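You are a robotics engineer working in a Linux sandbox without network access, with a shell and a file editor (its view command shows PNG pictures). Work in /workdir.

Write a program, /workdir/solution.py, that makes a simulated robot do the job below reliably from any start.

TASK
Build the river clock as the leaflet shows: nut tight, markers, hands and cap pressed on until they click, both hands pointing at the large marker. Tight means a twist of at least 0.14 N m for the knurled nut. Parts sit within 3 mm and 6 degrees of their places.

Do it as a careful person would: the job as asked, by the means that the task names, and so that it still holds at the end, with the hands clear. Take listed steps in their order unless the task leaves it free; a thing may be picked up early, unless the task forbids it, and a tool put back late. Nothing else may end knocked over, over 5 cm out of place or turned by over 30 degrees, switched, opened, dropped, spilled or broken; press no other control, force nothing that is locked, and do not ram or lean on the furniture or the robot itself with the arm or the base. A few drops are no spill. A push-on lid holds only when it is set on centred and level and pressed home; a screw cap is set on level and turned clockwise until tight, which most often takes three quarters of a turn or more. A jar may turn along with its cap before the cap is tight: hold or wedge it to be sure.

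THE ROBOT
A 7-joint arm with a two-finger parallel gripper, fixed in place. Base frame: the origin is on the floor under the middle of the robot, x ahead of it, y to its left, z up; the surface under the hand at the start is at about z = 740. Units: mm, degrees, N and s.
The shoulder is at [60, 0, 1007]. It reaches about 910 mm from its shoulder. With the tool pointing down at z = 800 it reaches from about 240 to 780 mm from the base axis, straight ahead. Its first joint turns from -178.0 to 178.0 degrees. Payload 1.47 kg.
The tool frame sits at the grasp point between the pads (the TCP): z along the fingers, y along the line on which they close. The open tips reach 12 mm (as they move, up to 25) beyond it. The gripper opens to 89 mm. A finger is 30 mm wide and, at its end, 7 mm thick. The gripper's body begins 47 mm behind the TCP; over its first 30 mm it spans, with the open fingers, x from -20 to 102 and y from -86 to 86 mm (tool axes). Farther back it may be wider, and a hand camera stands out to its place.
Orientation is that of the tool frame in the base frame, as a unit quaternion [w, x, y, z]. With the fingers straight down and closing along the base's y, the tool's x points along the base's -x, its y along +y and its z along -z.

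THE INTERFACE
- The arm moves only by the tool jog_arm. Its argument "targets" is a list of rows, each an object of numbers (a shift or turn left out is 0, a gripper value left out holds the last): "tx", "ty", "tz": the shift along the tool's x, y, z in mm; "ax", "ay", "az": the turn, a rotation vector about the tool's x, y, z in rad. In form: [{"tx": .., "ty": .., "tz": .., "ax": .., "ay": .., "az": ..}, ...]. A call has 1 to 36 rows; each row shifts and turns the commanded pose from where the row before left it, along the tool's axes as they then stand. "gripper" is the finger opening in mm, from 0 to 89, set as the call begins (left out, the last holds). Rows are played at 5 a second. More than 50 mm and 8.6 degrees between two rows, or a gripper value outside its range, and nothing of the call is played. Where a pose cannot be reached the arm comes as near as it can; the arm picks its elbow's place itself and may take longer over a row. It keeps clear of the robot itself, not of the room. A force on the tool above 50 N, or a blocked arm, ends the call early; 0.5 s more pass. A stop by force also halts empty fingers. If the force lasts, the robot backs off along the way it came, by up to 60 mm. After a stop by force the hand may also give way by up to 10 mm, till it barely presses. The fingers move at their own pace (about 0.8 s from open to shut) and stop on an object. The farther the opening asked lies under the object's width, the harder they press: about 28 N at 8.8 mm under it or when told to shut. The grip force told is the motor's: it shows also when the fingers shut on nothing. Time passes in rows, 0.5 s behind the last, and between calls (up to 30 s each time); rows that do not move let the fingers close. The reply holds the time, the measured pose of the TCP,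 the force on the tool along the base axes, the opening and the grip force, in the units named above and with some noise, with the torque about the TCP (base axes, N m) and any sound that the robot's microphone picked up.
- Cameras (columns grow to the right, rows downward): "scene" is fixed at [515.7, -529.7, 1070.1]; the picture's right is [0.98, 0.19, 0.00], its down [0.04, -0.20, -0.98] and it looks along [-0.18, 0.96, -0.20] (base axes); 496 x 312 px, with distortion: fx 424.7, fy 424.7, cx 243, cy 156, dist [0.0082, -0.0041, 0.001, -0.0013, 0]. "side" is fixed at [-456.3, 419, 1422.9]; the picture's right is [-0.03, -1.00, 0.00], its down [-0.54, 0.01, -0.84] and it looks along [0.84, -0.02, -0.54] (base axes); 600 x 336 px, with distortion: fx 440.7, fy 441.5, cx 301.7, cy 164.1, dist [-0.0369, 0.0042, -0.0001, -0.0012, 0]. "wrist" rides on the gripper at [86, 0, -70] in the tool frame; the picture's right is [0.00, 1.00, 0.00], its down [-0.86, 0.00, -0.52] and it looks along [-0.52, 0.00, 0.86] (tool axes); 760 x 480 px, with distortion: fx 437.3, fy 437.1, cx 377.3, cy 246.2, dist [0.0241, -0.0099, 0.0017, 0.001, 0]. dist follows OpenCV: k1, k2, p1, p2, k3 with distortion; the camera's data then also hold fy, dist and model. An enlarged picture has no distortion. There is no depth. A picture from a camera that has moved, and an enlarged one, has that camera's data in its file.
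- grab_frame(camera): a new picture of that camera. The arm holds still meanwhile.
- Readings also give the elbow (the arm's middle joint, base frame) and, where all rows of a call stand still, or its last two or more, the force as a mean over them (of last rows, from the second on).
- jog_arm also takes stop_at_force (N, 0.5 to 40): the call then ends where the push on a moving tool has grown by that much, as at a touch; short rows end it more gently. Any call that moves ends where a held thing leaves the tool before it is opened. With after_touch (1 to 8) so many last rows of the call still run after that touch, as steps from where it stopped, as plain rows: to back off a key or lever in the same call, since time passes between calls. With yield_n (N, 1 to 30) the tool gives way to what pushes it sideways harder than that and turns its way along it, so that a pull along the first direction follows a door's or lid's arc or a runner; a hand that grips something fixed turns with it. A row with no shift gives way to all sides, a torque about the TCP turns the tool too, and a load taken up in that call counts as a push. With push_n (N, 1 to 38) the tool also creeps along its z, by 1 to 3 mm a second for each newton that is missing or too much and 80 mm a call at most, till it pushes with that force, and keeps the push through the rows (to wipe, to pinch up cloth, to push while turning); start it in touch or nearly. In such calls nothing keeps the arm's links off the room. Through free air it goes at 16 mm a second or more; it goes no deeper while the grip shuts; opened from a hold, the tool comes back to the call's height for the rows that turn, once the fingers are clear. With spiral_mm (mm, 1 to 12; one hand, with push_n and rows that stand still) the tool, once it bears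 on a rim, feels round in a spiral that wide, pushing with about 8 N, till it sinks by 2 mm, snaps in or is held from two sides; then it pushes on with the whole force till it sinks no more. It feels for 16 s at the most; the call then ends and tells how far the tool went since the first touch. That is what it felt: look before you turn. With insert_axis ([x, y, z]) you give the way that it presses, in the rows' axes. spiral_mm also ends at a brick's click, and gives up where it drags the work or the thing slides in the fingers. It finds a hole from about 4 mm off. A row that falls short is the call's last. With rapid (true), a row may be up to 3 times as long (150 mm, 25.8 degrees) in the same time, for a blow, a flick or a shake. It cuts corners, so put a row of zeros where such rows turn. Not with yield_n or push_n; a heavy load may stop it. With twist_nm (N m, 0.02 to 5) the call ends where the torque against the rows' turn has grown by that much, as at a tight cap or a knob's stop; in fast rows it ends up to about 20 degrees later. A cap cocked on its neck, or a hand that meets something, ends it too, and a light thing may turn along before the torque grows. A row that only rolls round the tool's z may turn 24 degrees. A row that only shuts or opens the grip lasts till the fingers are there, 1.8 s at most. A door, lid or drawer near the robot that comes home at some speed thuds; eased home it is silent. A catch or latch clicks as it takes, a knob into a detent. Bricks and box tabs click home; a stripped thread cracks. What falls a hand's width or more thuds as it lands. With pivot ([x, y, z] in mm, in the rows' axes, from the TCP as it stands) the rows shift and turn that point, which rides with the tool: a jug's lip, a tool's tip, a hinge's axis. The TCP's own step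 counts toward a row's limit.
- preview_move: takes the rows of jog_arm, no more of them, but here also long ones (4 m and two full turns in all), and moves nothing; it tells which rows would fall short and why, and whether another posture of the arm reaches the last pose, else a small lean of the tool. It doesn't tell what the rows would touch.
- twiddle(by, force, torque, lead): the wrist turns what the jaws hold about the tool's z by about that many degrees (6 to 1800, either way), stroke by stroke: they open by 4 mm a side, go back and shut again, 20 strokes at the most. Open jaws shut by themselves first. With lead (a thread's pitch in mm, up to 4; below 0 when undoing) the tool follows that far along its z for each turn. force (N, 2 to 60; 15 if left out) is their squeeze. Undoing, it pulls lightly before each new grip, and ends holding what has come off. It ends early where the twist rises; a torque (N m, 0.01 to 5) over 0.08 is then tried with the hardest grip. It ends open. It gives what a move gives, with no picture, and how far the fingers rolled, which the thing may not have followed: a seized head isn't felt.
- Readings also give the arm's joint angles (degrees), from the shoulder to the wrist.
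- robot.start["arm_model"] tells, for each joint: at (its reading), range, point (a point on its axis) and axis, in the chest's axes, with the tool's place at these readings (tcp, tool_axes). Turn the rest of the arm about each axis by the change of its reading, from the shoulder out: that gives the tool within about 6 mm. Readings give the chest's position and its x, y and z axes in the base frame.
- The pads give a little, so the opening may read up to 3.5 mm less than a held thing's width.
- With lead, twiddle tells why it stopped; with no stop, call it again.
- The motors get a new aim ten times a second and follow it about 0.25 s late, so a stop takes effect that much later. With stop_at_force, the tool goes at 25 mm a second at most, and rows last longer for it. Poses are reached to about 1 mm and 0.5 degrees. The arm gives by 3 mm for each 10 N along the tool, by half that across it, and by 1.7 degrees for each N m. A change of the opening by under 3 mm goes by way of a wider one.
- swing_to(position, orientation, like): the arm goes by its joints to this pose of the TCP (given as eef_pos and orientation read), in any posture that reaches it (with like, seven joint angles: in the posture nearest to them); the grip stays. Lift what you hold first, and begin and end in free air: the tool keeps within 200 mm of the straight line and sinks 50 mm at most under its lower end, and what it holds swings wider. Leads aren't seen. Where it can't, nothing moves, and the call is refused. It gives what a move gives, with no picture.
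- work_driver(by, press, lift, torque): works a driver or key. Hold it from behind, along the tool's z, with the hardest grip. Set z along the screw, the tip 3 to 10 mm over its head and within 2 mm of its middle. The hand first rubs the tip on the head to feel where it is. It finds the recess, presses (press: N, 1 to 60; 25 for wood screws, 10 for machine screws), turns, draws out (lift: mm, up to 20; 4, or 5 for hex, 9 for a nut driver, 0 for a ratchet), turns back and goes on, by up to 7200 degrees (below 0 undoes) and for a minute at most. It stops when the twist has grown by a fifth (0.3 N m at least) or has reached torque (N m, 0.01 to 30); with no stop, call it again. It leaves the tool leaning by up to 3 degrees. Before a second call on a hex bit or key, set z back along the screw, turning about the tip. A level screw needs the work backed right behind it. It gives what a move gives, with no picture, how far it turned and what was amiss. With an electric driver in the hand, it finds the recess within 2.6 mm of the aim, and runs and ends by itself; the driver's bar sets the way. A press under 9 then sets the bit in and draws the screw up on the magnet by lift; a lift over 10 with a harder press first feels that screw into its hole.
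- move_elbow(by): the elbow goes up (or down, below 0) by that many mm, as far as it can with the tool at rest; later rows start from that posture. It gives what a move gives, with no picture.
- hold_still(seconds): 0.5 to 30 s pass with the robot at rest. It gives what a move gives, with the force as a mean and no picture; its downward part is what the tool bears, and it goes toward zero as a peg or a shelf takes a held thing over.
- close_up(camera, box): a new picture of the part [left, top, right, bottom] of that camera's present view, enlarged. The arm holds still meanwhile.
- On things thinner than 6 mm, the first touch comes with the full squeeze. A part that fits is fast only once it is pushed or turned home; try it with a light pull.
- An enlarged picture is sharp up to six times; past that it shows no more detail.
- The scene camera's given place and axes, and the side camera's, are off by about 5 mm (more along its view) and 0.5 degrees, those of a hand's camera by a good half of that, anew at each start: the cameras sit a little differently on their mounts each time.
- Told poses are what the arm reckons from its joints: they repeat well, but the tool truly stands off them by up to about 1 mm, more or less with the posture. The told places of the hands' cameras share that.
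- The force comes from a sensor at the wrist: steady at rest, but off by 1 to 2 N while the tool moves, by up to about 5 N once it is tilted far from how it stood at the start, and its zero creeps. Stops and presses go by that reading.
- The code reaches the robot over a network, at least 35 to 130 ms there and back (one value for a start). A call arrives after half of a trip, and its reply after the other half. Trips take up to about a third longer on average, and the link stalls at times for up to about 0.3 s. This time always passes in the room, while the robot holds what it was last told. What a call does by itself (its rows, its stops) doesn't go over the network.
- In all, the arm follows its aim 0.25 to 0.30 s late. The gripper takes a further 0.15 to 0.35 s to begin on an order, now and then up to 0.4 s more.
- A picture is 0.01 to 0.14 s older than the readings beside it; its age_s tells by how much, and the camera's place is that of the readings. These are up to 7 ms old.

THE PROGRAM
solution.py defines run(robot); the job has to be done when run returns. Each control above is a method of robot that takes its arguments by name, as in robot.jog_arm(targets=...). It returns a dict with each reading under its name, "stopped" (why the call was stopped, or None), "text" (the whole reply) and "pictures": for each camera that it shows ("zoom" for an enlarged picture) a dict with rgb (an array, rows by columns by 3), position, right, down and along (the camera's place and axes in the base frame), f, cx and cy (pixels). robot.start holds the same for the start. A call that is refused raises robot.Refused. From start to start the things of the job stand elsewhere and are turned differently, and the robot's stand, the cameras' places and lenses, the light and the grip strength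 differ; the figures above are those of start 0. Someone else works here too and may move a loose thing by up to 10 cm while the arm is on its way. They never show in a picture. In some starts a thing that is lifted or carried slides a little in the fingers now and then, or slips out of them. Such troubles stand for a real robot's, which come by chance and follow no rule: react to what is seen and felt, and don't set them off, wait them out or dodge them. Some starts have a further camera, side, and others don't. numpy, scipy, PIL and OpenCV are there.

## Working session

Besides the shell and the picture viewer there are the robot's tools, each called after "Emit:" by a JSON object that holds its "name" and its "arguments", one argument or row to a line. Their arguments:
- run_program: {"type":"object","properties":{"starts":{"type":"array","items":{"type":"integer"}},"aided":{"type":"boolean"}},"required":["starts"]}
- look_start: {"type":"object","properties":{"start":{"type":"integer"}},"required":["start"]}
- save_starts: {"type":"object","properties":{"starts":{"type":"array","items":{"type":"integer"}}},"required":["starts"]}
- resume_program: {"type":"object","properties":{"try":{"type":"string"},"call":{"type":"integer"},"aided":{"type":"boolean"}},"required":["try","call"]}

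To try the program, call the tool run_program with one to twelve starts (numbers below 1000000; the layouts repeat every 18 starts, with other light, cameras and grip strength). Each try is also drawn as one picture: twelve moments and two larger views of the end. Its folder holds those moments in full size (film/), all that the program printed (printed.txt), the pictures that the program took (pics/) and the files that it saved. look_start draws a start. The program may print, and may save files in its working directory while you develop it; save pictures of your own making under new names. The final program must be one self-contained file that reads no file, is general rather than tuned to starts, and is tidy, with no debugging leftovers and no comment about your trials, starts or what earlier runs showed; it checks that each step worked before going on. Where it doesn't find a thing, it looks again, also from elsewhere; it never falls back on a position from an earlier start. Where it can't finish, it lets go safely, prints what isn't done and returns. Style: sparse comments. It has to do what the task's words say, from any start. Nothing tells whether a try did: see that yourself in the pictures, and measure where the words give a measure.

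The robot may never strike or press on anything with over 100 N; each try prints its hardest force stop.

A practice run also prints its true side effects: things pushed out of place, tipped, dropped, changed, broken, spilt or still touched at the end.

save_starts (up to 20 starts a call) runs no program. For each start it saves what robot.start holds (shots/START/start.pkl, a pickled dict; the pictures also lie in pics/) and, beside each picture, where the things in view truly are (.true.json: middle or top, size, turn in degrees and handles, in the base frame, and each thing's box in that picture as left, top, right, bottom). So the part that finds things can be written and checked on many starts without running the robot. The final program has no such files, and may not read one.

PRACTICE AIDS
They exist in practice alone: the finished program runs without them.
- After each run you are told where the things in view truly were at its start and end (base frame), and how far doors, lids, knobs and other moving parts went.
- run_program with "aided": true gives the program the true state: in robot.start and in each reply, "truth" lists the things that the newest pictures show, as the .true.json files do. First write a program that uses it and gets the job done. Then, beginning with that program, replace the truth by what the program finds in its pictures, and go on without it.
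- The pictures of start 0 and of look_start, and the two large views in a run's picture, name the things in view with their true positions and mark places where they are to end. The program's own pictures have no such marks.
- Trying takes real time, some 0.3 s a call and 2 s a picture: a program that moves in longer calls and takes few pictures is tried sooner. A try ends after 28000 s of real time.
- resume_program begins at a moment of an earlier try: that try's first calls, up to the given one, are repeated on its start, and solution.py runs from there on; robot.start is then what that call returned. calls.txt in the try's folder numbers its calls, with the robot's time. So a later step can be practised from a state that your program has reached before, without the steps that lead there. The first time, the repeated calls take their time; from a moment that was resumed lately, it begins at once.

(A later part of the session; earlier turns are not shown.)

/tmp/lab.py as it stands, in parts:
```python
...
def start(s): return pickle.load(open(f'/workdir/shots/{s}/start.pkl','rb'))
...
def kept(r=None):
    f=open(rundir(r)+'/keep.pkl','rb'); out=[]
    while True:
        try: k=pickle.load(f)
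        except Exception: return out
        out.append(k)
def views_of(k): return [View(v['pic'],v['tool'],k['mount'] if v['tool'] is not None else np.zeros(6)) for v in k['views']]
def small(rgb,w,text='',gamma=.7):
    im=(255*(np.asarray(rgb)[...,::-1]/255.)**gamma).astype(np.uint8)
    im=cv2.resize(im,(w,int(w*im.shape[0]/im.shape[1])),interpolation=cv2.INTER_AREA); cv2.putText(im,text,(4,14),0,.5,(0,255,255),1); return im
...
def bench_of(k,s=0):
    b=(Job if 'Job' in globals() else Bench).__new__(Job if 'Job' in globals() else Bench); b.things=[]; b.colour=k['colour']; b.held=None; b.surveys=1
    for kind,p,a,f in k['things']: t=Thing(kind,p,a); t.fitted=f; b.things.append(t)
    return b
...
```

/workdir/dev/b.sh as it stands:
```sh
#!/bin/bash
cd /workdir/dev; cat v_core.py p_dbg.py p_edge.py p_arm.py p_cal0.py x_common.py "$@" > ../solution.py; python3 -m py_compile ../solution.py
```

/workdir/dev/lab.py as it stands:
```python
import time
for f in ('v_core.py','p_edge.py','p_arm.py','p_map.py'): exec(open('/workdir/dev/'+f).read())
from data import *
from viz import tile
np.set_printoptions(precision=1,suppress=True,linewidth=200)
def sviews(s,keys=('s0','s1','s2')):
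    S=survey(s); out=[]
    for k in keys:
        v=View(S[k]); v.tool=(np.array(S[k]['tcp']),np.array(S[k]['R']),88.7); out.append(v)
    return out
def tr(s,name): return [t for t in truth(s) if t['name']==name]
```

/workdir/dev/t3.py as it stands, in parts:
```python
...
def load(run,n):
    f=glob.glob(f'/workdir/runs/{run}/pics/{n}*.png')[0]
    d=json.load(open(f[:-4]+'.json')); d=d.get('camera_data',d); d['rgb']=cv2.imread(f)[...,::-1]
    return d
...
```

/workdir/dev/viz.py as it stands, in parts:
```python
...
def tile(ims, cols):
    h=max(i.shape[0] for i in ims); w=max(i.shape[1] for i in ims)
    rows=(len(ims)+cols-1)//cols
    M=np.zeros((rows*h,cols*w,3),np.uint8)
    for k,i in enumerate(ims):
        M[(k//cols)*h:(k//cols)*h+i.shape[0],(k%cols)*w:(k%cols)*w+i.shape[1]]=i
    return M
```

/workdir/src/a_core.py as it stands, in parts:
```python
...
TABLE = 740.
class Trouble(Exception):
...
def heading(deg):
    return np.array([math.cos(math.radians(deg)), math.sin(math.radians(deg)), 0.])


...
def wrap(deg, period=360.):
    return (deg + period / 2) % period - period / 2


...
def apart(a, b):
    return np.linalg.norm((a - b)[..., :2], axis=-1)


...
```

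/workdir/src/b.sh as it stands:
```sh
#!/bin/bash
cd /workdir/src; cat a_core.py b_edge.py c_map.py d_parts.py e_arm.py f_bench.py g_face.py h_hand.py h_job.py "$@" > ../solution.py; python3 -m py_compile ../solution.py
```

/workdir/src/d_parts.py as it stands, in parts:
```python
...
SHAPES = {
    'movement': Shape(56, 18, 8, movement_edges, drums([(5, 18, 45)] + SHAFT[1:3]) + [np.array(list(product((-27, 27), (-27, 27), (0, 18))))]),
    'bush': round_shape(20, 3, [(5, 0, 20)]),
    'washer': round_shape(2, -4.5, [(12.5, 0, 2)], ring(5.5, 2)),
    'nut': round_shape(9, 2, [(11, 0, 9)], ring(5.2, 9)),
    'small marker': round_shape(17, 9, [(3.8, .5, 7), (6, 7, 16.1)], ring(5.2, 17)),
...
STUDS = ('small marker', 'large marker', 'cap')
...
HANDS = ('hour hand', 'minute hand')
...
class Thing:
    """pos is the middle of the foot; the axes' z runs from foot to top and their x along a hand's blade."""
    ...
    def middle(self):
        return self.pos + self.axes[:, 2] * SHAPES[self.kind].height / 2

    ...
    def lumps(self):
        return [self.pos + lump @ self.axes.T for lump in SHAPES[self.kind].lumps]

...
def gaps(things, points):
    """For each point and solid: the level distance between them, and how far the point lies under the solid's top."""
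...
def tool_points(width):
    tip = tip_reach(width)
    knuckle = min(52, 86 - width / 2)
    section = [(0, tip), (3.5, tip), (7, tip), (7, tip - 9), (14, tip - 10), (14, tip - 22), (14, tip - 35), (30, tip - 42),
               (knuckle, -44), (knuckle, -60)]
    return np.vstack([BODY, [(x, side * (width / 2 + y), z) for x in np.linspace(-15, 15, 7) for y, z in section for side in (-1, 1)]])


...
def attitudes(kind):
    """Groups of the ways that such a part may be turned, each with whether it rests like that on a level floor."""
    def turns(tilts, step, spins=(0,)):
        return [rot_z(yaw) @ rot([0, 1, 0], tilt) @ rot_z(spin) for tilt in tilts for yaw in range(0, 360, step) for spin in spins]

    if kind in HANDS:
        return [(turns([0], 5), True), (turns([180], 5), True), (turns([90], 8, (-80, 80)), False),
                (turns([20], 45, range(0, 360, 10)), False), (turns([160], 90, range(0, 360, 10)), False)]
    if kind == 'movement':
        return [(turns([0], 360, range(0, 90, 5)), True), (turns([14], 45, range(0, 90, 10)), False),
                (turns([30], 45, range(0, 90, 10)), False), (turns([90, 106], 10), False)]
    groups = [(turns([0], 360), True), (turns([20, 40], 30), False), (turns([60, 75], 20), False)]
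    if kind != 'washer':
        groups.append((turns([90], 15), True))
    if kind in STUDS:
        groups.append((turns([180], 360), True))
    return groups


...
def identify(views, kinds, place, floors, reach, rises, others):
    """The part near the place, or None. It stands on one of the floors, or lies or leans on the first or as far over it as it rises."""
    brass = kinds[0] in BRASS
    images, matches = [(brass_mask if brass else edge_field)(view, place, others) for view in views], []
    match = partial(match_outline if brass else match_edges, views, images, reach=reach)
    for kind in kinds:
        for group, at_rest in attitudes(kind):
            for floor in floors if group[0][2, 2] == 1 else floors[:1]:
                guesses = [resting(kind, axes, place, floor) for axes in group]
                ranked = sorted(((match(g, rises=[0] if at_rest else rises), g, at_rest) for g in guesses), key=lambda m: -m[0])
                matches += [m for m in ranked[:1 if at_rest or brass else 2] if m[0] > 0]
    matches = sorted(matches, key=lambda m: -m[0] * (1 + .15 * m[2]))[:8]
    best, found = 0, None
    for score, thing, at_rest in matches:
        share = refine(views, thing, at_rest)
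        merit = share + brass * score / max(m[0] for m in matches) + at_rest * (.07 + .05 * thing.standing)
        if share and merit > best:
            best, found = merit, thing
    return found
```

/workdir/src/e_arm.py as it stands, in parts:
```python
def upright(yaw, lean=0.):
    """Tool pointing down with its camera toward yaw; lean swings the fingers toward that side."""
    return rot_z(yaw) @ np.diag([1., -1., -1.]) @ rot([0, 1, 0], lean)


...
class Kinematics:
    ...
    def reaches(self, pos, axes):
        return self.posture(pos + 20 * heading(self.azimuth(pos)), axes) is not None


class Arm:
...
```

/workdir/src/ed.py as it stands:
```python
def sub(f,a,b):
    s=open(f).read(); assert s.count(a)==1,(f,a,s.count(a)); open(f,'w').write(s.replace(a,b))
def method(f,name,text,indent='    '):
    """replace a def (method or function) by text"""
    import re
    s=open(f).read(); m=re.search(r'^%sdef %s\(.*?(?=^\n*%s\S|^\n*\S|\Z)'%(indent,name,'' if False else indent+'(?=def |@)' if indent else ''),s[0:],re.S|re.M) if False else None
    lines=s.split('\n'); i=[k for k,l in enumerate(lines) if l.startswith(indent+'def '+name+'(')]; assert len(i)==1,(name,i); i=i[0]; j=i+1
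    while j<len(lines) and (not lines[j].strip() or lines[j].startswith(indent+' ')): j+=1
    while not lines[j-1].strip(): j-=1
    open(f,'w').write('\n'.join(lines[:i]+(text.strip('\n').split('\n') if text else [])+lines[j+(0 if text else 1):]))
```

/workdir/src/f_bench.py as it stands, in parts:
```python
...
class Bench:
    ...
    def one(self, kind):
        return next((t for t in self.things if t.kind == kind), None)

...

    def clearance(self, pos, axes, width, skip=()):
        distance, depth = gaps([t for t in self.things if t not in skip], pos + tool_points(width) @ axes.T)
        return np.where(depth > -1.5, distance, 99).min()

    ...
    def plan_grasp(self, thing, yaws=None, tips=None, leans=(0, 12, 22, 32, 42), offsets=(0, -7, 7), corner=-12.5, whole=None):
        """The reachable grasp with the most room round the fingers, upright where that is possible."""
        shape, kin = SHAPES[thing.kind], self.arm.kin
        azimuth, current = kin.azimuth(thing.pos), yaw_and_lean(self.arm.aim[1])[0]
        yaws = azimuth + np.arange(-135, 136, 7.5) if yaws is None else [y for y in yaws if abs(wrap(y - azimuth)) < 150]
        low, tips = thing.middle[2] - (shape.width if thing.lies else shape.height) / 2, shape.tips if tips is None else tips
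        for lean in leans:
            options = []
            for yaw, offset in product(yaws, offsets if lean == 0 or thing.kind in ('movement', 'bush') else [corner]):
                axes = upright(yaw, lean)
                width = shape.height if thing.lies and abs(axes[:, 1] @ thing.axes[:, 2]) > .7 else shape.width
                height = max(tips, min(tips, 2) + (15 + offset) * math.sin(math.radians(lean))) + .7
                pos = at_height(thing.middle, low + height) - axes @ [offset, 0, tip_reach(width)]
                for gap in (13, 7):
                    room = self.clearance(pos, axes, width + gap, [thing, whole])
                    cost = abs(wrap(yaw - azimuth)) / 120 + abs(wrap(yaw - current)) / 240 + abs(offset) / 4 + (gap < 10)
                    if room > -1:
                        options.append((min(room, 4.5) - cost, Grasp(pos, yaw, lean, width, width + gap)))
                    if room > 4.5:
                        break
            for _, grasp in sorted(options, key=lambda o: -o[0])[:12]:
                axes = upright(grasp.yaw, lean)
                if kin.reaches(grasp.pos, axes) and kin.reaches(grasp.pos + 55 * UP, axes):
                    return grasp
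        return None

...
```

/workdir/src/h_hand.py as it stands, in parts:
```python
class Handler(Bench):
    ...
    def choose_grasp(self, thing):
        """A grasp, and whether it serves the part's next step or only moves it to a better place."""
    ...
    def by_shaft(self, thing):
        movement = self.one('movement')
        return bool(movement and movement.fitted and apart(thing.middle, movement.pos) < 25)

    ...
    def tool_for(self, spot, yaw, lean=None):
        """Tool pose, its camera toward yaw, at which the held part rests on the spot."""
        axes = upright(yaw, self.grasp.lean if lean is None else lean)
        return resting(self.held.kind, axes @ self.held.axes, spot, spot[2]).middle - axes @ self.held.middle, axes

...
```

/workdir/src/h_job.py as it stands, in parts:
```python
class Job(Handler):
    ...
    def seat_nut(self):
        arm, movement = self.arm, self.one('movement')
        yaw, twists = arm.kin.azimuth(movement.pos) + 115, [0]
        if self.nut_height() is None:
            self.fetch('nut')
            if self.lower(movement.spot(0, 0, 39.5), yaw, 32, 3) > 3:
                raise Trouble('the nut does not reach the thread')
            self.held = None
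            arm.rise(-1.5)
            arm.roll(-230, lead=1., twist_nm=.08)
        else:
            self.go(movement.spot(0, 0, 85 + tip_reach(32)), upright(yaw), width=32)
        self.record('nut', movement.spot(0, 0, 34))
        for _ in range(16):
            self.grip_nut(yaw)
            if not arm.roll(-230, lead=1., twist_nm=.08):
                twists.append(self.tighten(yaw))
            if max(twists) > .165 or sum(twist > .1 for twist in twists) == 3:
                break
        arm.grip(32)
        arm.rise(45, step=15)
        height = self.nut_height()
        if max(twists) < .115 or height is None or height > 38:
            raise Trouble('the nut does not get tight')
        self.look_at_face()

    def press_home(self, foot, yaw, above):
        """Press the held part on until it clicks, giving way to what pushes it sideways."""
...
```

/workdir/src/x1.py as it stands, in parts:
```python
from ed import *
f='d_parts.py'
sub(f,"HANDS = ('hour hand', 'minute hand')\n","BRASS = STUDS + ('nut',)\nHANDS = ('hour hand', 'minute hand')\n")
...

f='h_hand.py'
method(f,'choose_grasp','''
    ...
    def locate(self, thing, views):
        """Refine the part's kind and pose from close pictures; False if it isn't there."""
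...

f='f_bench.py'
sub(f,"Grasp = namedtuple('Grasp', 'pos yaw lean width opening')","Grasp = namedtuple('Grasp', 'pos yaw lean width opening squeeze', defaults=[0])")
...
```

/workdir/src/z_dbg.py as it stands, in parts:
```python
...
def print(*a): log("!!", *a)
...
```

```bash
cd /workdir/src; python3 - <<'EOF'
from t22 import *
K=kept('043_start1'); ims=[]
_refine=refine
def rf(views,thing,at_rest):
    r=_refine(views,thing,at_rest); print('   ',thing.kind,thing.pos,'%.2f'%thing.axes[2,2],at_rest,'%.2f'%r); return r
identify.__globals__['refine']=rf
for i,k in enumerate(K):
    if k['name'].startswith('locate') and apart(k['guess'][0],np.array([524,63,0]))<5:
        V=views_of(k); b=bench_of(k); g=Thing('stud',[524,63,757]); print(i,k['name']); b.locate(g,V); print(g.kind)
        ims+=[small(v.rgb,400,str(i)) for v in V]
    if k['name']=='locate minute hand' and k['guess'][0][2]>780 and len(ims)<8:
        print('hand',i); ims+=[small(v.rgb,400,str(i)) for v in views_of(k)]
cv2.imwrite('/workdir/m1.png',tile(ims,4))
EOF
```

```text
52 locate cap
    cap [524.1  63.  766.5] -1.00 True 0.80
    small marker [524.1  62.9 751. ] 1.00 True 0.70
    cap [524.1  63.1 759. ] 1.00 True 0.66
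    cap [523.6  59.3 762.6] 0.00 True 0.60
    small marker [524.3  62.9 773.8] -1.00 True 0.59
    cap [524.8  63.1 759.6] 0.99 False 0.00
    cap [523.7  59.5 761.8] 0.31 False 0.00
    small marker [512.8  63.  763.3] 0.00 True 0.00
cap
64 locate cap
    cap [524.3  62.9 766.3] -1.00 True 0.78
    small marker [524.3  63.  750.6] 1.00 True 0.70
    cap [524.3  62.9 758.8] 1.00 True 0.61
    cap [523.6  59.  761.9] 0.00 True 0.00
    small marker [524.2  62.9 773.5] -1.00 True 0.00
    cap [524.5  63.2 758.8] 0.99 False 0.00
    cap [523.8  59.1 761.2] 0.26 False 0.00
    small marker [534.5  66.2 760.3] 0.10 False 0.00
cap
68 locate small marker
    cap [524.4  62.8 766.3] -1.00 True 0.68
    small marker [524.2  62.8 750.5] 1.00 True 0.75
    cap [524.1  62.8 758.2] 1.00 True 0.58
    cap [523.6  59.1 762.3] 0.00 True 0.00
    small marker [524.3  62.8 773.5] -1.00 True 0.00
    cap [525.2  63.1 760. ] 0.99 False 0.00
    cap [523.8  59.1 760.9] 0.29 False 0.00
    cap [523.3  60.2 752.5] 1.00 True 0.00
small marker
hand 114
```

View /workdir/m1.png

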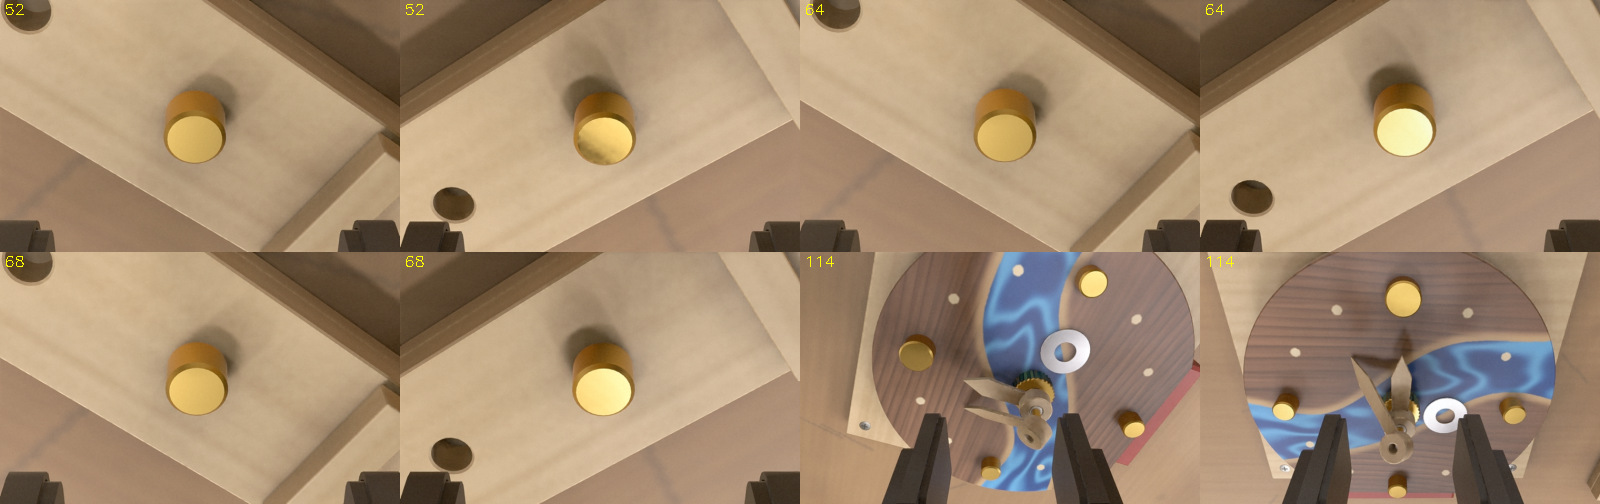

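```bash
cd /workdir/src; python3 - <<'EOF'
from ed import *
sub('d_parts.py',"""(turns([90], 8, (-80, 80)), False),
                (turns([20]""","""(turns([90], 8, (-80, 80)), False), (turns([30, 42], 8), False),
                (turns([20]""")
sub('d_parts.py',"""at_rest * (.07 + .05 * thing.standing)""","""at_rest * (.07 + .05 * thing.standing + .3 * (thing.pos[2] < floors[0] - 4))""")
method('h_hand.py','locate','''
    def over_hole(self, place):
        block, face = self.one('block'), self.one('face')
        if self.floor(place) == TABLE + 17:
            return abs((place - block.pos) @ block.axes[:, 1]) < 8
        return any(apart(place, face.pos + 62 * heading(face.yaw + angle)) < 8 for angle in range(0, 360, 90))

    def missing_studs(self):
        fitted = [t.kind for t in self.things if t.fitted]
        return [kind for kind, count in zip(STUDS, (3, 1, 1)) if fitted.count(kind) < count]

    def locate(self, thing, views):
        """Refine the part's kind and pose from close pictures; False if it isn't there."""
        floors, kinds = [float(self.floor(thing.middle))], self.missing_studs() if thing.kind in STUDS + ('stud',) else [thing.kind]
        if thing.kind == 'washer' and floors[0] == TABLE + 17:
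            floors.append(TABLE + 26)
        elif 'marker' in kinds[0] and self.over_hole(thing.middle):
            floors.append(floors[0] - 7)
        reach = 24 if self.by_shaft(thing) or thing.kind in HANDS + ('movement',) else 12
        rises = np.arange(0, 37, 4) if self.by_shaft(thing) else np.arange(0, 13, 3)
        others = [lump for t in self.things if t.fitted and t.kind in SHAPES for lump in t.lumps[:3]]
        found = identify(views, kinds, thing.middle, floors, reach, rises, others)
        if found:
            thing.kind, thing.pos, thing.axes = found.kind, found.pos, found.axes
        return found is not None
''')
sub('d_parts.py',"for floor in floors if group[0][2, 2] == 1 else floors[:1]:","for floor in floors if group[0][2, 2] == 1 and kind != 'cap' else floors[:1]:")
method('f_bench.py','clearance','''
    def clearance(self, pos, axes, width, skip=(), floor=0.):
        """Level distance from the gripper to the things that it reaches down to, other than those that end at floor."""
        points = pos + tool_points(width) @ axes.T
        points[:, 2] = np.maximum(points[:, 2], floor + 3)
        distance, depth = gaps([t for t in self.things if t not in skip], points)
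        return np.where(depth > -1.5, distance, 99).min()
''')
sub('f_bench.py',"room = self.clearance(pos, axes, width + gap, [thing, whole])","room = self.clearance(pos, axes, width + gap, [thing, whole], floor)")
sub('f_bench.py',"""        low, tips = thing.middle[2] - (shape.width if thing.lies else shape.height) / 2, shape.tips if tips is None else tips
""","""        low, tips = thing.middle[2] - (shape.width if thing.lies else shape.height) / 2, shape.tips if tips is None else tips
        floor = self.floor(thing.middle)
        floor *= floor > TABLE
""")
EOF
grep -n "def best_yaw" -A9 h_hand.py; python3 - <<'EOF'
from t22 import *
K=kept('043_start1')
for i in (52,64,68,114):
    k=K[i]; V=views_of(k); b=bench_of(k); g=Thing('stud',[524,63,757]) if i<100 else Thing('minute hand',*k['guess']); t0=time.time(); r=b.locate(g,V); print(r,g.kind,g.pos,g.axes[:,0],g.axes[:,2],'%.0fs'%(time.time()-t0))
EOF
```

```text
141:    def best_yaw(self, foot, yaws):
142-        azimuth, fitted = self.arm.kin.azimuth(foot), [t for t in self.things if t.fitted]
143-        for yaw in yaws:
144-            pos, axes = self.tool_for(foot, yaw)
145-            if abs(wrap(yaw - azimuth)) < 140 and self.clearance(pos, axes, self.grasp.width + 10, fitted) > 15 and self.arm.kin.reaches(pos, axes):
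146-                return yaw
147-        raise Trouble(f'no way to bring the {self.held.kind} to its place')
148-
149-    def lower(self, foot, yaw, above, slack):
150-        """Bring the held part down to its place from that height, feeling for the way in; gives how high it ends."""
True small marker [524.1  62.9 751. ] [1. 0. 0.] [0. 0. 1.] 2s
True small marker [524.3  63.  750.6] [1. 0. 0.] [0. 0. 1.] 2s
True small marker [524.2  62.8 750.5] [1. 0. 0.] [0. 0. 1.] 2s
True minute hand [379.4 349.8 816.9] [ 0.1  0.8 -0.6] [0.  0.6 0.8] 8s
```

```bash
cd /workdir/src; python3 - <<'EOF'
from ed import *
method('f_bench.py','clearance','''
    def clearance(self, pos, axes, width, skip=(), floor=0.):
        """Level distance from the gripper to the things that it reaches down to; it may just touch the floor."""
        points = pos + tool_points(width) @ axes.T
        points[np.abs(points[:, 2] - floor - .5) < 2.5, 2] = floor + 3
        distance, depth = gaps([t for t in self.things if t not in skip], points)
        return np.where(depth > -1.5, distance, 99).min()
''')
sub('f_bench.py',"""        floor *= floor > TABLE
""","")
method('h_hand.py','best_yaw','''
    def best_yaw(self, foot, yaws):
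        azimuth, fitted = self.arm.kin.azimuth(foot), [t for t in self.things if t.fitted]
        for room, yaw in product((15, 1), yaws):
            pos, axes = self.tool_for(foot, yaw)
            if (abs(wrap(yaw - azimuth)) < 140 and self.clearance(pos, axes, self.grasp.width + 10, fitted) > room
                    and self.arm.kin.reaches(pos, axes)):
                return yaw
        raise Trouble(f'no way to bring the {self.held.kind} to its place')
''')
EOF
python3 - <<'EOF'
from t22 import *
K=kept('043_start1')
for i,k in enumerate(K):
    if k['name']=='locate washer' and k['guess'][0][2]>780 or i==114:
        b=bench_of(k); b.arm=Arm.__new__(Arm); b.arm.kin=Kinematics(start(1)); b.arm.aim=(np.zeros(3),upright(45))
        g=[t for t in b.things if t.kind==k['name'][7:]]
        if i==114:
            g=Thing('minute hand',*k['guess']); b.locate(g,views_of(k)); b.things.append(g)
        else: g=g[0]
        print(i,g.pos,b.choose_grasp(g))
EOF
```

```text
Traceback (most recent call last):
  File "<stdin>", line 9, in <module>
IndexError: list index out of range
```

```bash
cd /workdir/src; python3 - <<'EOF'
from t22 import *
K=kept('043_start1')
for i,k in enumerate(K):
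    if k['name']=='locate washer' and k['guess'][0][2]>780 or i==114:
        b=bench_of(k); b.arm=Arm.__new__(Arm); b.arm.kin=Kinematics(start(1)); b.arm.aim=(np.zeros(3),upright(45))
        g=Thing(k['name'][7:],*k['guess']); b.things=[t for t in b.things if t.kind!=g.kind]
        if i==114: b.locate(g,views_of(k))
        b.things.append(g)
        print(i,g.pos,b.choose_grasp(g),[(t.kind,t.pos[:2].round()) for t in b.things if not t.fitted and t.kind in SHAPES and apart(t.pos,g.pos)<60])
EOF
```

```text
17 [387.7 336.2 783.6] (Grasp(pos=array([387.8, 329.2, 811.8]), yaw=np.float64(90.76557362371278), lean=45, width=24, opening=38.0, squeeze=18), True) [('washer', array([388., 336.]))]
18 [388.  336.4 783.5] (Grasp(pos=array([388. , 329.4, 811.7]), yaw=np.float64(90.76274561446502), lean=45, width=24, opening=38.0, squeeze=18), True) [('washer', array([388., 336.]))]
23 [318.5 397.4 783.7] (Grasp(pos=array([314.7, 391.5, 812. ]), yaw=np.float64(56.98837430157504), lean=45, width=24, opening=38.0, squeeze=18), True) [('washer', array([319., 397.]))]
25 [387.8 336.3 783.6] (Grasp(pos=array([387.9, 329.3, 811.8]), yaw=np.float64(90.7667176732022), lean=45, width=24, opening=38.0, squeeze=18), True) [('washer', array([388., 336.]))]
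26 [387.8 336.3 783.5] (Grasp(pos=array([387.9, 329.3, 811.7]), yaw=np.float64(90.76723267761221), lean=45, width=24, opening=38.0, squeeze=18), True) [('washer', array([388., 336.]))]
114 [379.4 349.8 816.9] (Grasp(pos=array([379.4, 352.3, 843.1]), yaw=np.float64(82.95900198213728), lean=0, width=14, opening=27, squeeze=0), False) [('minute hand', array([379., 350.]))]
```

```bash
cd /workdir; for d in runs/03[3-9]* runs/04*; do [ -f $d/log.txt ] && grep -q '^\* twist' $d/log.txt && echo "$d $(grep '^\* twist' $d/log.txt | awk '{printf "%s ", $3}') grip $(grep 'roll<tighten' $d/log.txt | head -1 | sed 's/.* w //' | cut -c1-8)"; done; grep -A22 -m1 'roll<tighten' runs/043_start1/log.txt | cut -c1-150; python3 - <<'EOF'
import pickle,glob
print(pickle.load(open('/workdir/shots/100/start.pkl','rb')).keys())
EOF
```

```text
runs/033_start15 0.220  grip 22.0 29
runs/033_start9 0.220  grip 21.6 28
runs/034_start110 0.200  grip 21.8 28
runs/034_start115 0.220  grip 21.4 28
runs/034_start116 0.260  grip 21.6 28
runs/034_start119 0.170  grip 22.0 21
runs/034_start121 0.030 0.240  grip 21.6 28
runs/034_start124 0.190  grip 21.6 28
runs/034_start21 0.160 0.150 0.140  grip 22.0 21
runs/035_start148 0.230  grip 
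runs/035_start17 0.190  grip 
runs/042_start108 0.210  grip 22.0 28 
runs/042_start124 0.230  grip 21.3 28 
runs/043_start1 0.170  grip 
runs/043_start11 0.180  grip 
dict_keys(['stopped', 'text', 'time', 'eef_pos', 'orientation', 'wrist_force', 'torque', 'grip_width', 'grip_force', 'joint angles', 'elbow', 'chest position', 'chest axes', 'pictures', 'arm_model'])
```

```bash
cd /workdir; grep -E 'tighten|^\* twist' runs/034_start21/log.txt | awk '{for(i=1;i<=NF;i++) if($i=="T") printf "%s ", $(i+1); if($1=="*") print $0}' | sed -E 's/-?[0-9.]+,-?[0-9.]+,(-?[0-9.]+)/\1/g'; echo;  grep -E 'tighten|^\* twist' runs/034_start119/log.txt | awk '{for(i=1;i<=NF;i++) if($i=="T") printf "%s ", $(i+1); if($1=="*") print $0}' | sed -E 's/-?[0-9.]+,-?[0-9.]+,(-?[0-9.]+)/\1/g'; grep -h -E '^ #' runs/0[2-4]*/log.txt | grep -o ' w 5[56]\.[0-9] [0-9]*' | awk '{print $3}' | sort -n | uniq -c; for d in runs/0[2-4]*; do [ -f $d/log.txt ] && echo -n "$(basename $d | sed 's/.*start//'):$(grep -o ' w 5[56]\.[0-9] [12][0-9]' $d/log.txt | awk '{print $3}' | sort -n | tail -1) "; done
```

```text
-0.01 -0.01 0.11 0.08 0.05 -0.01 0.10 0.15 0.13 0.08 0.08 0.00 0.09 0.16 0.14 0.09 0.05 * twist 0.160
-0.01 -0.01 0.11 0.10 0.05 0.03 0.05 0.14 0.14 0.09 0.07 0.02 0.03 0.13 0.15 0.13 0.06 * twist 0.150
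-0.01 -0.01 0.13 0.10 0.08 0.06 0.00 0.09 0.16 0.09 0.06 0.04 0.00 0.11 0.13 0.11 0.09 * twist 0.140

0.00 0.00 0.09 0.06 0.03 0.17 0.16 0.14 0.08 0.05 0.00 0.13 0.17 0.12 0.09 0.03 0.04 * twist 0.170
      7 20
     24 21
      7 22
     13 24
      8 25
      5 26
     33 27
    171 28
0: 0: 0: 9: 14: 15: 16: 22: 9: 21: 23:28 30:28 108:28 109:28 110:28 115:28 116:28 118:28 119:21 121:28 124:28 140:25 148:28 21:21 108:28 109:28 118:28 119:21 124:28 23:28 21: 21: 21: 15:28 9:28 110:28 115:28 116:28 119:21 121:28 124:28 148:28 21:21 1:24 11:22 124:28 148:28 17:26 5:28 124: 124: 124: 124: 124: 108:28 124:28 1:24 11:22 
```

```bash
cd /workdir/src; python3 - <<'EOF'
from ed import *
sub('h_job.py',"""            raise Trouble('the nut does not get tight')
""","""            raise Trouble('the nut does not get tight')
        if max(twists) < .135:
            self.doubts.append(f'the fingers could twist the nut with only {max(twists):.2f} N m')
""")
EOF
./b.sh z_dbg.py
```

```text
(no output)
```

Emit:
{"name": "run_program", "arguments": {
  "starts": [163,166,170,176,171,177],
  "aided": true
}}

```text
start 163: the program ran to its end; ended at 767 s after 460 calls; force stops 0; side effects: none; picture: runs/044_start163/film.png
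truly, at the start (base frame, mm): clock movement middle [621.0, -61.0, 774.0], turned 46.0 degrees; clock face middle [178.0, 497.0, 771.0], turned -39.0 degrees; washer middle [548.0, 34.0, 767.0], turned -138.0 degrees; large hour marker middle [340.0, 119.0, 748.0], turned 1.0 degrees; small hour marker middle [307.0, 195.0, 748.0], turned -53.0 degrees; small hour marker middle [447.0, 9.0, 748.0], turned 76.0 degrees; small hour marker middle [523.0, 62.0, 758.0], turned -138.0 degrees; knurled nut middle [488.0, 205.0, 744.0], turned 0.0 degrees; hour hand middle [549.0, 147.0, 744.0], turned -84.0 degrees; minute hand middle [699.0, 263.0, 744.0], turned -48.0 degrees; center cap middle [578.0, 225.0, 745.0], turned 81.0 degrees; drilled block middle [494.0, 94.0, 753.0], turned -48.0 degrees
truly, at the end (base frame, mm): clock movement middle [379.0, 350.0, 786.0], turned 45.0 degrees; clock face middle [383.0, 354.0, 777.0], turned -47.0 degrees; washer middle [379.0, 350.0, 785.0], turned -137.0 degrees; large hour marker middle [425.0, 392.0, 785.0], turned 29.0 degrees; small hour marker middle [421.0, 304.0, 785.0], turned -50.0 degrees; small hour marker middle [337.0, 396.0, 785.0], turned 116.0 degrees; small hour marker middle [333.0, 308.0, 785.0], turned -115.0 degrees; knurled nut middle [379.0, 350.0, 790.0], turned 118.0 degrees; hour hand middle [390.0, 360.0, 802.0], turned -47.0 degrees; minute hand middle [395.0, 365.0, 811.0], turned -47.0 degrees; center cap middle [379.0, 350.0, 820.0], turned 102.0 degrees; leaflet middle [582.0, 502.0, 873.0], turned -42.0 degrees; drying rest middle [174.0, 493.0, 752.0], turned -51.0 degrees; drilled block middle [477.0, 113.0, 753.0], turned -46.0 degrees

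start 166: the program ran to its end; ended at 666 s after 403 calls; force stops 0; side effects: none; picture: runs/044_start166/film.png
truly, at the start (base frame, mm): clock movement middle [742.0, 317.0, 774.0], turned -50.0 degrees; clock face middle [444.0, 517.0, 771.0], turned -29.0 degrees; washer middle [722.0, 70.0, 767.0], turned -135.0 degrees; large hour marker middle [638.0, 154.0, 758.0], turned -135.0 degrees; small hour marker middle [522.0, 150.0, 748.0], turned 9.0 degrees; small hour marker middle [664.0, 1.0, 748.0], turned 164.0 degrees; small hour marker middle [585.0, 62.0, 748.0], turned 106.0 degrees; knurled nut middle [491.0, 228.0, 744.0], turned -123.0 degrees; hour hand middle [758.0, 145.0, 744.0], turned -97.0 degrees; minute hand middle [826.0, 233.0, 744.0], turned -53.0 degrees; center cap middle [673.0, 266.0, 745.0], turned -148.0 degrees; drying rest middle [442.0, 512.0, 752.0], turned -41.0 degrees; drilled block middle [665.0, 127.0, 753.0], turned -45.0 degrees; leaflet middle [749.0, 555.0, 873.0], turned -47.0 degrees
truly, at the end (base frame, mm): clock movement middle [554.0, 385.0, 786.0], turned -45.0 degrees; clock face middle [558.0, 389.0, 777.0], turned -45.0 degrees; washer middle [554.0, 385.0, 785.0], turned -137.0 degrees; large hour marker middle [598.0, 429.0, 785.0], turned -104.0 degrees; small hour marker middle [511.0, 341.0, 785.0], turned 36.0 degrees; small hour marker middle [510.0, 429.0, 785.0], turned -151.0 degrees; small hour marker middle [598.0, 342.0, 785.0], turned 145.0 degrees; knurled nut middle [554.0, 385.0, 790.0], turned -18.0 degrees; hour hand middle [565.0, 396.0, 802.0], turned -45.0 degrees; minute hand middle [570.0, 401.0, 811.0], turned -45.0 degrees; center cap middle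 [554.0, 385.0, 820.0], turned -126.0 degrees; drying rest middle [442.0, 512.0, 752.0], turned -41.0 degrees; leaflet middle [749.0, 555.0, 873.0], turned -47.0 degrees; drilled block middle [665.0, 127.0, 753.0], turned -45.0 degrees

start 170: the program ran to its end; ended at 620 s after 383 calls; force stops 0; side effects: none; picture: runs/044_start170/film.png
truly, at the start (base frame, mm): clock movement middle [531.0, 315.0, 774.0], turned 10.0 degrees; clock face middle [125.0, 541.0, 771.0], turned -54.0 degrees; washer middle [510.0, 70.0, 767.0], turned -135.0 degrees; large hour marker middle [426.0, 154.0, 758.0], turned -135.0 degrees; small hour marker middle [277.0, 280.0, 748.0], turned 121.0 degrees; small hour marker middle [540.0, 227.0, 748.0], turned 116.0 degrees; small hour marker middle [385.0, 148.0, 748.0], turned 144.0 degrees; knurled nut middle [428.0, 265.0, 744.0], turned -34.0 degrees; hour hand middle [698.0, 330.0, 744.0], turned 5.0 degrees; minute hand middle [640.0, 294.0, 744.0], turned -16.0 degrees; center cap middle [316.0, 177.0, 745.0], turned -78.0 degrees; drilled block middle [453.0, 127.0, 753.0], turned -45.0 degrees
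truly, at the end (base frame, mm): clock movement middle [343.0, 386.0, 786.0], turned 45.0 degrees; clock face middle [347.0, 390.0, 777.0], turned -45.0 degrees; washer middle [343.0, 386.0, 785.0], turned -136.0 degrees; large hour marker middle [387.0, 430.0, 785.0], turned -113.0 degrees; small hour marker middle [387.0, 342.0, 785.0], turned 114.0 degrees; small hour marker middle [299.0, 430.0, 785.0], turned 135.0 degrees; small hour marker middle [299.0, 342.0, 785.0], turned 142.0 degrees; knurled nut middle [343.0, 386.0, 790.0], turned 81.0 degrees; hour hand middle [353.0, 396.0, 802.0], turned -45.0 degrees; minute hand middle [358.0, 401.0, 811.0], turned -45.0 degrees; center cap middle [343.0, 386.0, 820.0], turned -67.0 degrees; leaflet middle [518.0, 580.0, 873.0], turned -46.0 degrees; drying rest middle [120.0, 538.0, 752.0], turned -66.0 degrees; drilled block middle [453.0, 127.0, 753.0], turned -45.0 degrees

start 176: the program ran to its end; ended at 630 s after 390 calls; force stops 0; side effects: none; picture: runs/044_start176/film.png
truly, at the start (base frame, mm): clock movement middle [499.0, 338.0, 774.0], turned 114.0 degrees; clock face middle [178.0, 566.0, 771.0], turned -15.0 degrees; washer middle [392.0, 68.0, 767.0], turned -133.0 degrees; large hour marker middle [401.0, 334.0, 748.0], turned -143.0 degrees; small hour marker middle [374.0, 300.0, 748.0], turned -76.0 degrees; small hour marker middle [335.0, 121.0, 758.0], turned -133.0 degrees; small hour marker middle [392.0, 216.0, 748.0], turned 99.0 degrees; knurled nut middle [339.0, 256.0, 744.0], turned -32.0 degrees; hour hand middle [637.0, 366.0, 744.0], turned 29.0 degrees; minute hand middle [592.0, 309.0, 744.0], turned -70.0 degrees; center cap middle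 [488.0, 261.0, 745.0], turned -142.0 degrees; drilled block middle [333.0, 123.0, 753.0], turned -43.0 degrees
truly, at the end (base frame, mm): clock movement middle [308.0, 421.0, 786.0], turned 45.0 degrees; clock face middle [312.0, 425.0, 777.0], turned -43.0 degrees; washer middle [307.0, 421.0, 785.0], turned -137.0 degrees; large hour marker middle [350.0, 467.0, 785.0], turned -141.0 degrees; small hour marker middle [353.0, 379.0, 785.0], turned -73.0 degrees; small hour marker middle [262.0, 463.0, 785.0], turned -94.0 degrees; small hour marker middle [266.0, 376.0, 785.0], turned 113.0 degrees; knurled nut middle [308.0, 421.0, 790.0], turned 83.0 degrees; hour hand middle [318.0, 432.0, 802.0], turned -43.0 degrees; minute hand middle [324.0, 435.0, 811.0], turned -50.0 degrees; center cap middle [308.0, 421.0, 820.0], turned -127.0 degrees; leaflet middle [491.0, 600.0, 873.0], turned -46.0 degrees; drying rest middle [176.0, 561.0, 752.0], turned -27.0 degrees; drilled block middle [333.0, 123.0, 753.0], turned -43.0 degrees

start 171: the program ran to its end; ended at 708 s after 434 calls; force stops 0; side effects: none; picture: runs/044_start171/film.png
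truly, at the start (base frame, mm): clock movement middle [690.0, 62.0, 774.0], turned -78.0 degrees; clock face middle [221.0, 460.0, 771.0], turned -47.0 degrees; washer middle [502.0, 57.0, 767.0], turned -140.0 degrees; large hour marker middle [475.0, 180.0, 748.0], turned -128.0 degrees; small hour marker middle [390.0, 56.0, 748.0], turned 145.0 degrees; small hour marker middle [557.0, 32.0, 748.0], turned -66.0 degrees; small hour marker middle [527.0, -24.0, 748.0], turned -13.0 degrees; knurled nut middle [466.0, 225.0, 744.0], turned -175.0 degrees; hour hand middle [562.0, 242.0, 744.0], turned 110.0 degrees; minute hand middle [656.0, 213.0, 744.0], turned 4.0 degrees; center cap middle [497.0, 182.0, 745.0], turned -138.0 degrees; drilled block middle [450.0, 118.0, 753.0], turned -50.0 degrees; leaflet middle [599.0, 477.0, 873.0], turned -47.0 degrees
truly, at the end (base frame, mm): clock movement middle [378.0, 350.0, 786.0], turned -46.0 degrees; clock face middle [382.0, 354.0, 777.0], turned -45.0 degrees; washer middle [378.0, 350.0, 785.0], turned -135.0 degrees; large hour marker middle [422.0, 393.0, 785.0], turned 86.0 degrees; small hour marker middle [334.0, 306.0, 785.0], turned 180.0 degrees; small hour marker middle [422.0, 306.0, 785.0], turned -25.0 degrees; small hour marker middle [335.0, 394.0, 785.0], turned 34.0 degrees; knurled nut middle [378.0, 350.0, 790.0], turned -54.0 degrees; hour hand middle [384.0, 364.0, 802.0], turned -23.0 degrees; minute hand middle [387.0, 370.0, 811.0], turned -26.0 degrees; center cap middle [378.0, 350.0, 820.0], turned -116.0 degrees; leaflet middle [599.0, 477.0, 873.0], turned -47.0 degrees; drying rest middle [217.0, 456.0, 752.0], turned -59.0 degrees; drilled block middle [450.0, 119.0,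 753.0], turned -50.0 degrees

start 177: the program ran to its end; ended at 707 s after 428 calls; force stops 0; side effects: none; picture: runs/044_start177/film.png
truly, at the start (base frame, mm): clock movement middle [645.0, -50.0, 774.0], turned -121.0 degrees; clock face middle [256.0, 428.0, 771.0], turned -43.0 degrees; washer middle [581.0, -1.0, 767.0], turned -135.0 degrees; large hour marker middle [380.0, 111.0, 748.0], turned -169.0 degrees; small hour marker middle [313.0, 182.0, 748.0], turned -17.0 degrees; small hour marker middle [474.0, 40.0, 746.0], turned -46.0 degrees; small hour marker middle [579.0, 241.0, 748.0], turned -27.0 degrees; knurled nut middle [520.0, 188.0, 744.0], turned 159.0 degrees; hour hand middle [653.0, 294.0, 744.0], turned -21.0 degrees; minute hand middle [677.0, 64.0, 744.0], turned -58.0 degrees; center cap middle [554.0, 273.0, 745.0], turned -173.0 degrees; drilled block middle [523.0, 57.0, 753.0], turned -45.0 degrees
truly, at the end (base frame, mm): clock movement middle [414.0, 314.0, 786.0], turned -45.0 degrees; clock face middle [418.0, 318.0, 777.0], turned -44.0 degrees; washer middle [414.0, 314.0, 785.0], turned -135.0 degrees; large hour marker middle [457.0, 359.0, 785.0], turned 158.0 degrees; small hour marker middle [369.0, 357.0, 785.0], turned -2.0 degrees; small hour marker middle [371.0, 269.0, 785.0], turned -135.0 degrees; small hour marker middle [459.0, 271.0, 785.0], turned -6.0 degrees; knurled nut middle [414.0, 314.0, 790.0], turned -84.0 degrees; hour hand middle [424.0, 325.0, 802.0], turned -44.0 degrees; minute hand middle [429.0, 330.0, 811.0], turned -44.0 degrees; center cap middle [414.0, 314.0, 820.0], turned -104.0 degrees; leaflet middle [495.0, 547.0, 873.0], turned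 -46.0 degrees; drying rest middle [252.0, 424.0, 752.0], turned -55.0 degrees; drilled block middle [523.0, 57.0, 753.0], turned -45.0 degrees
```

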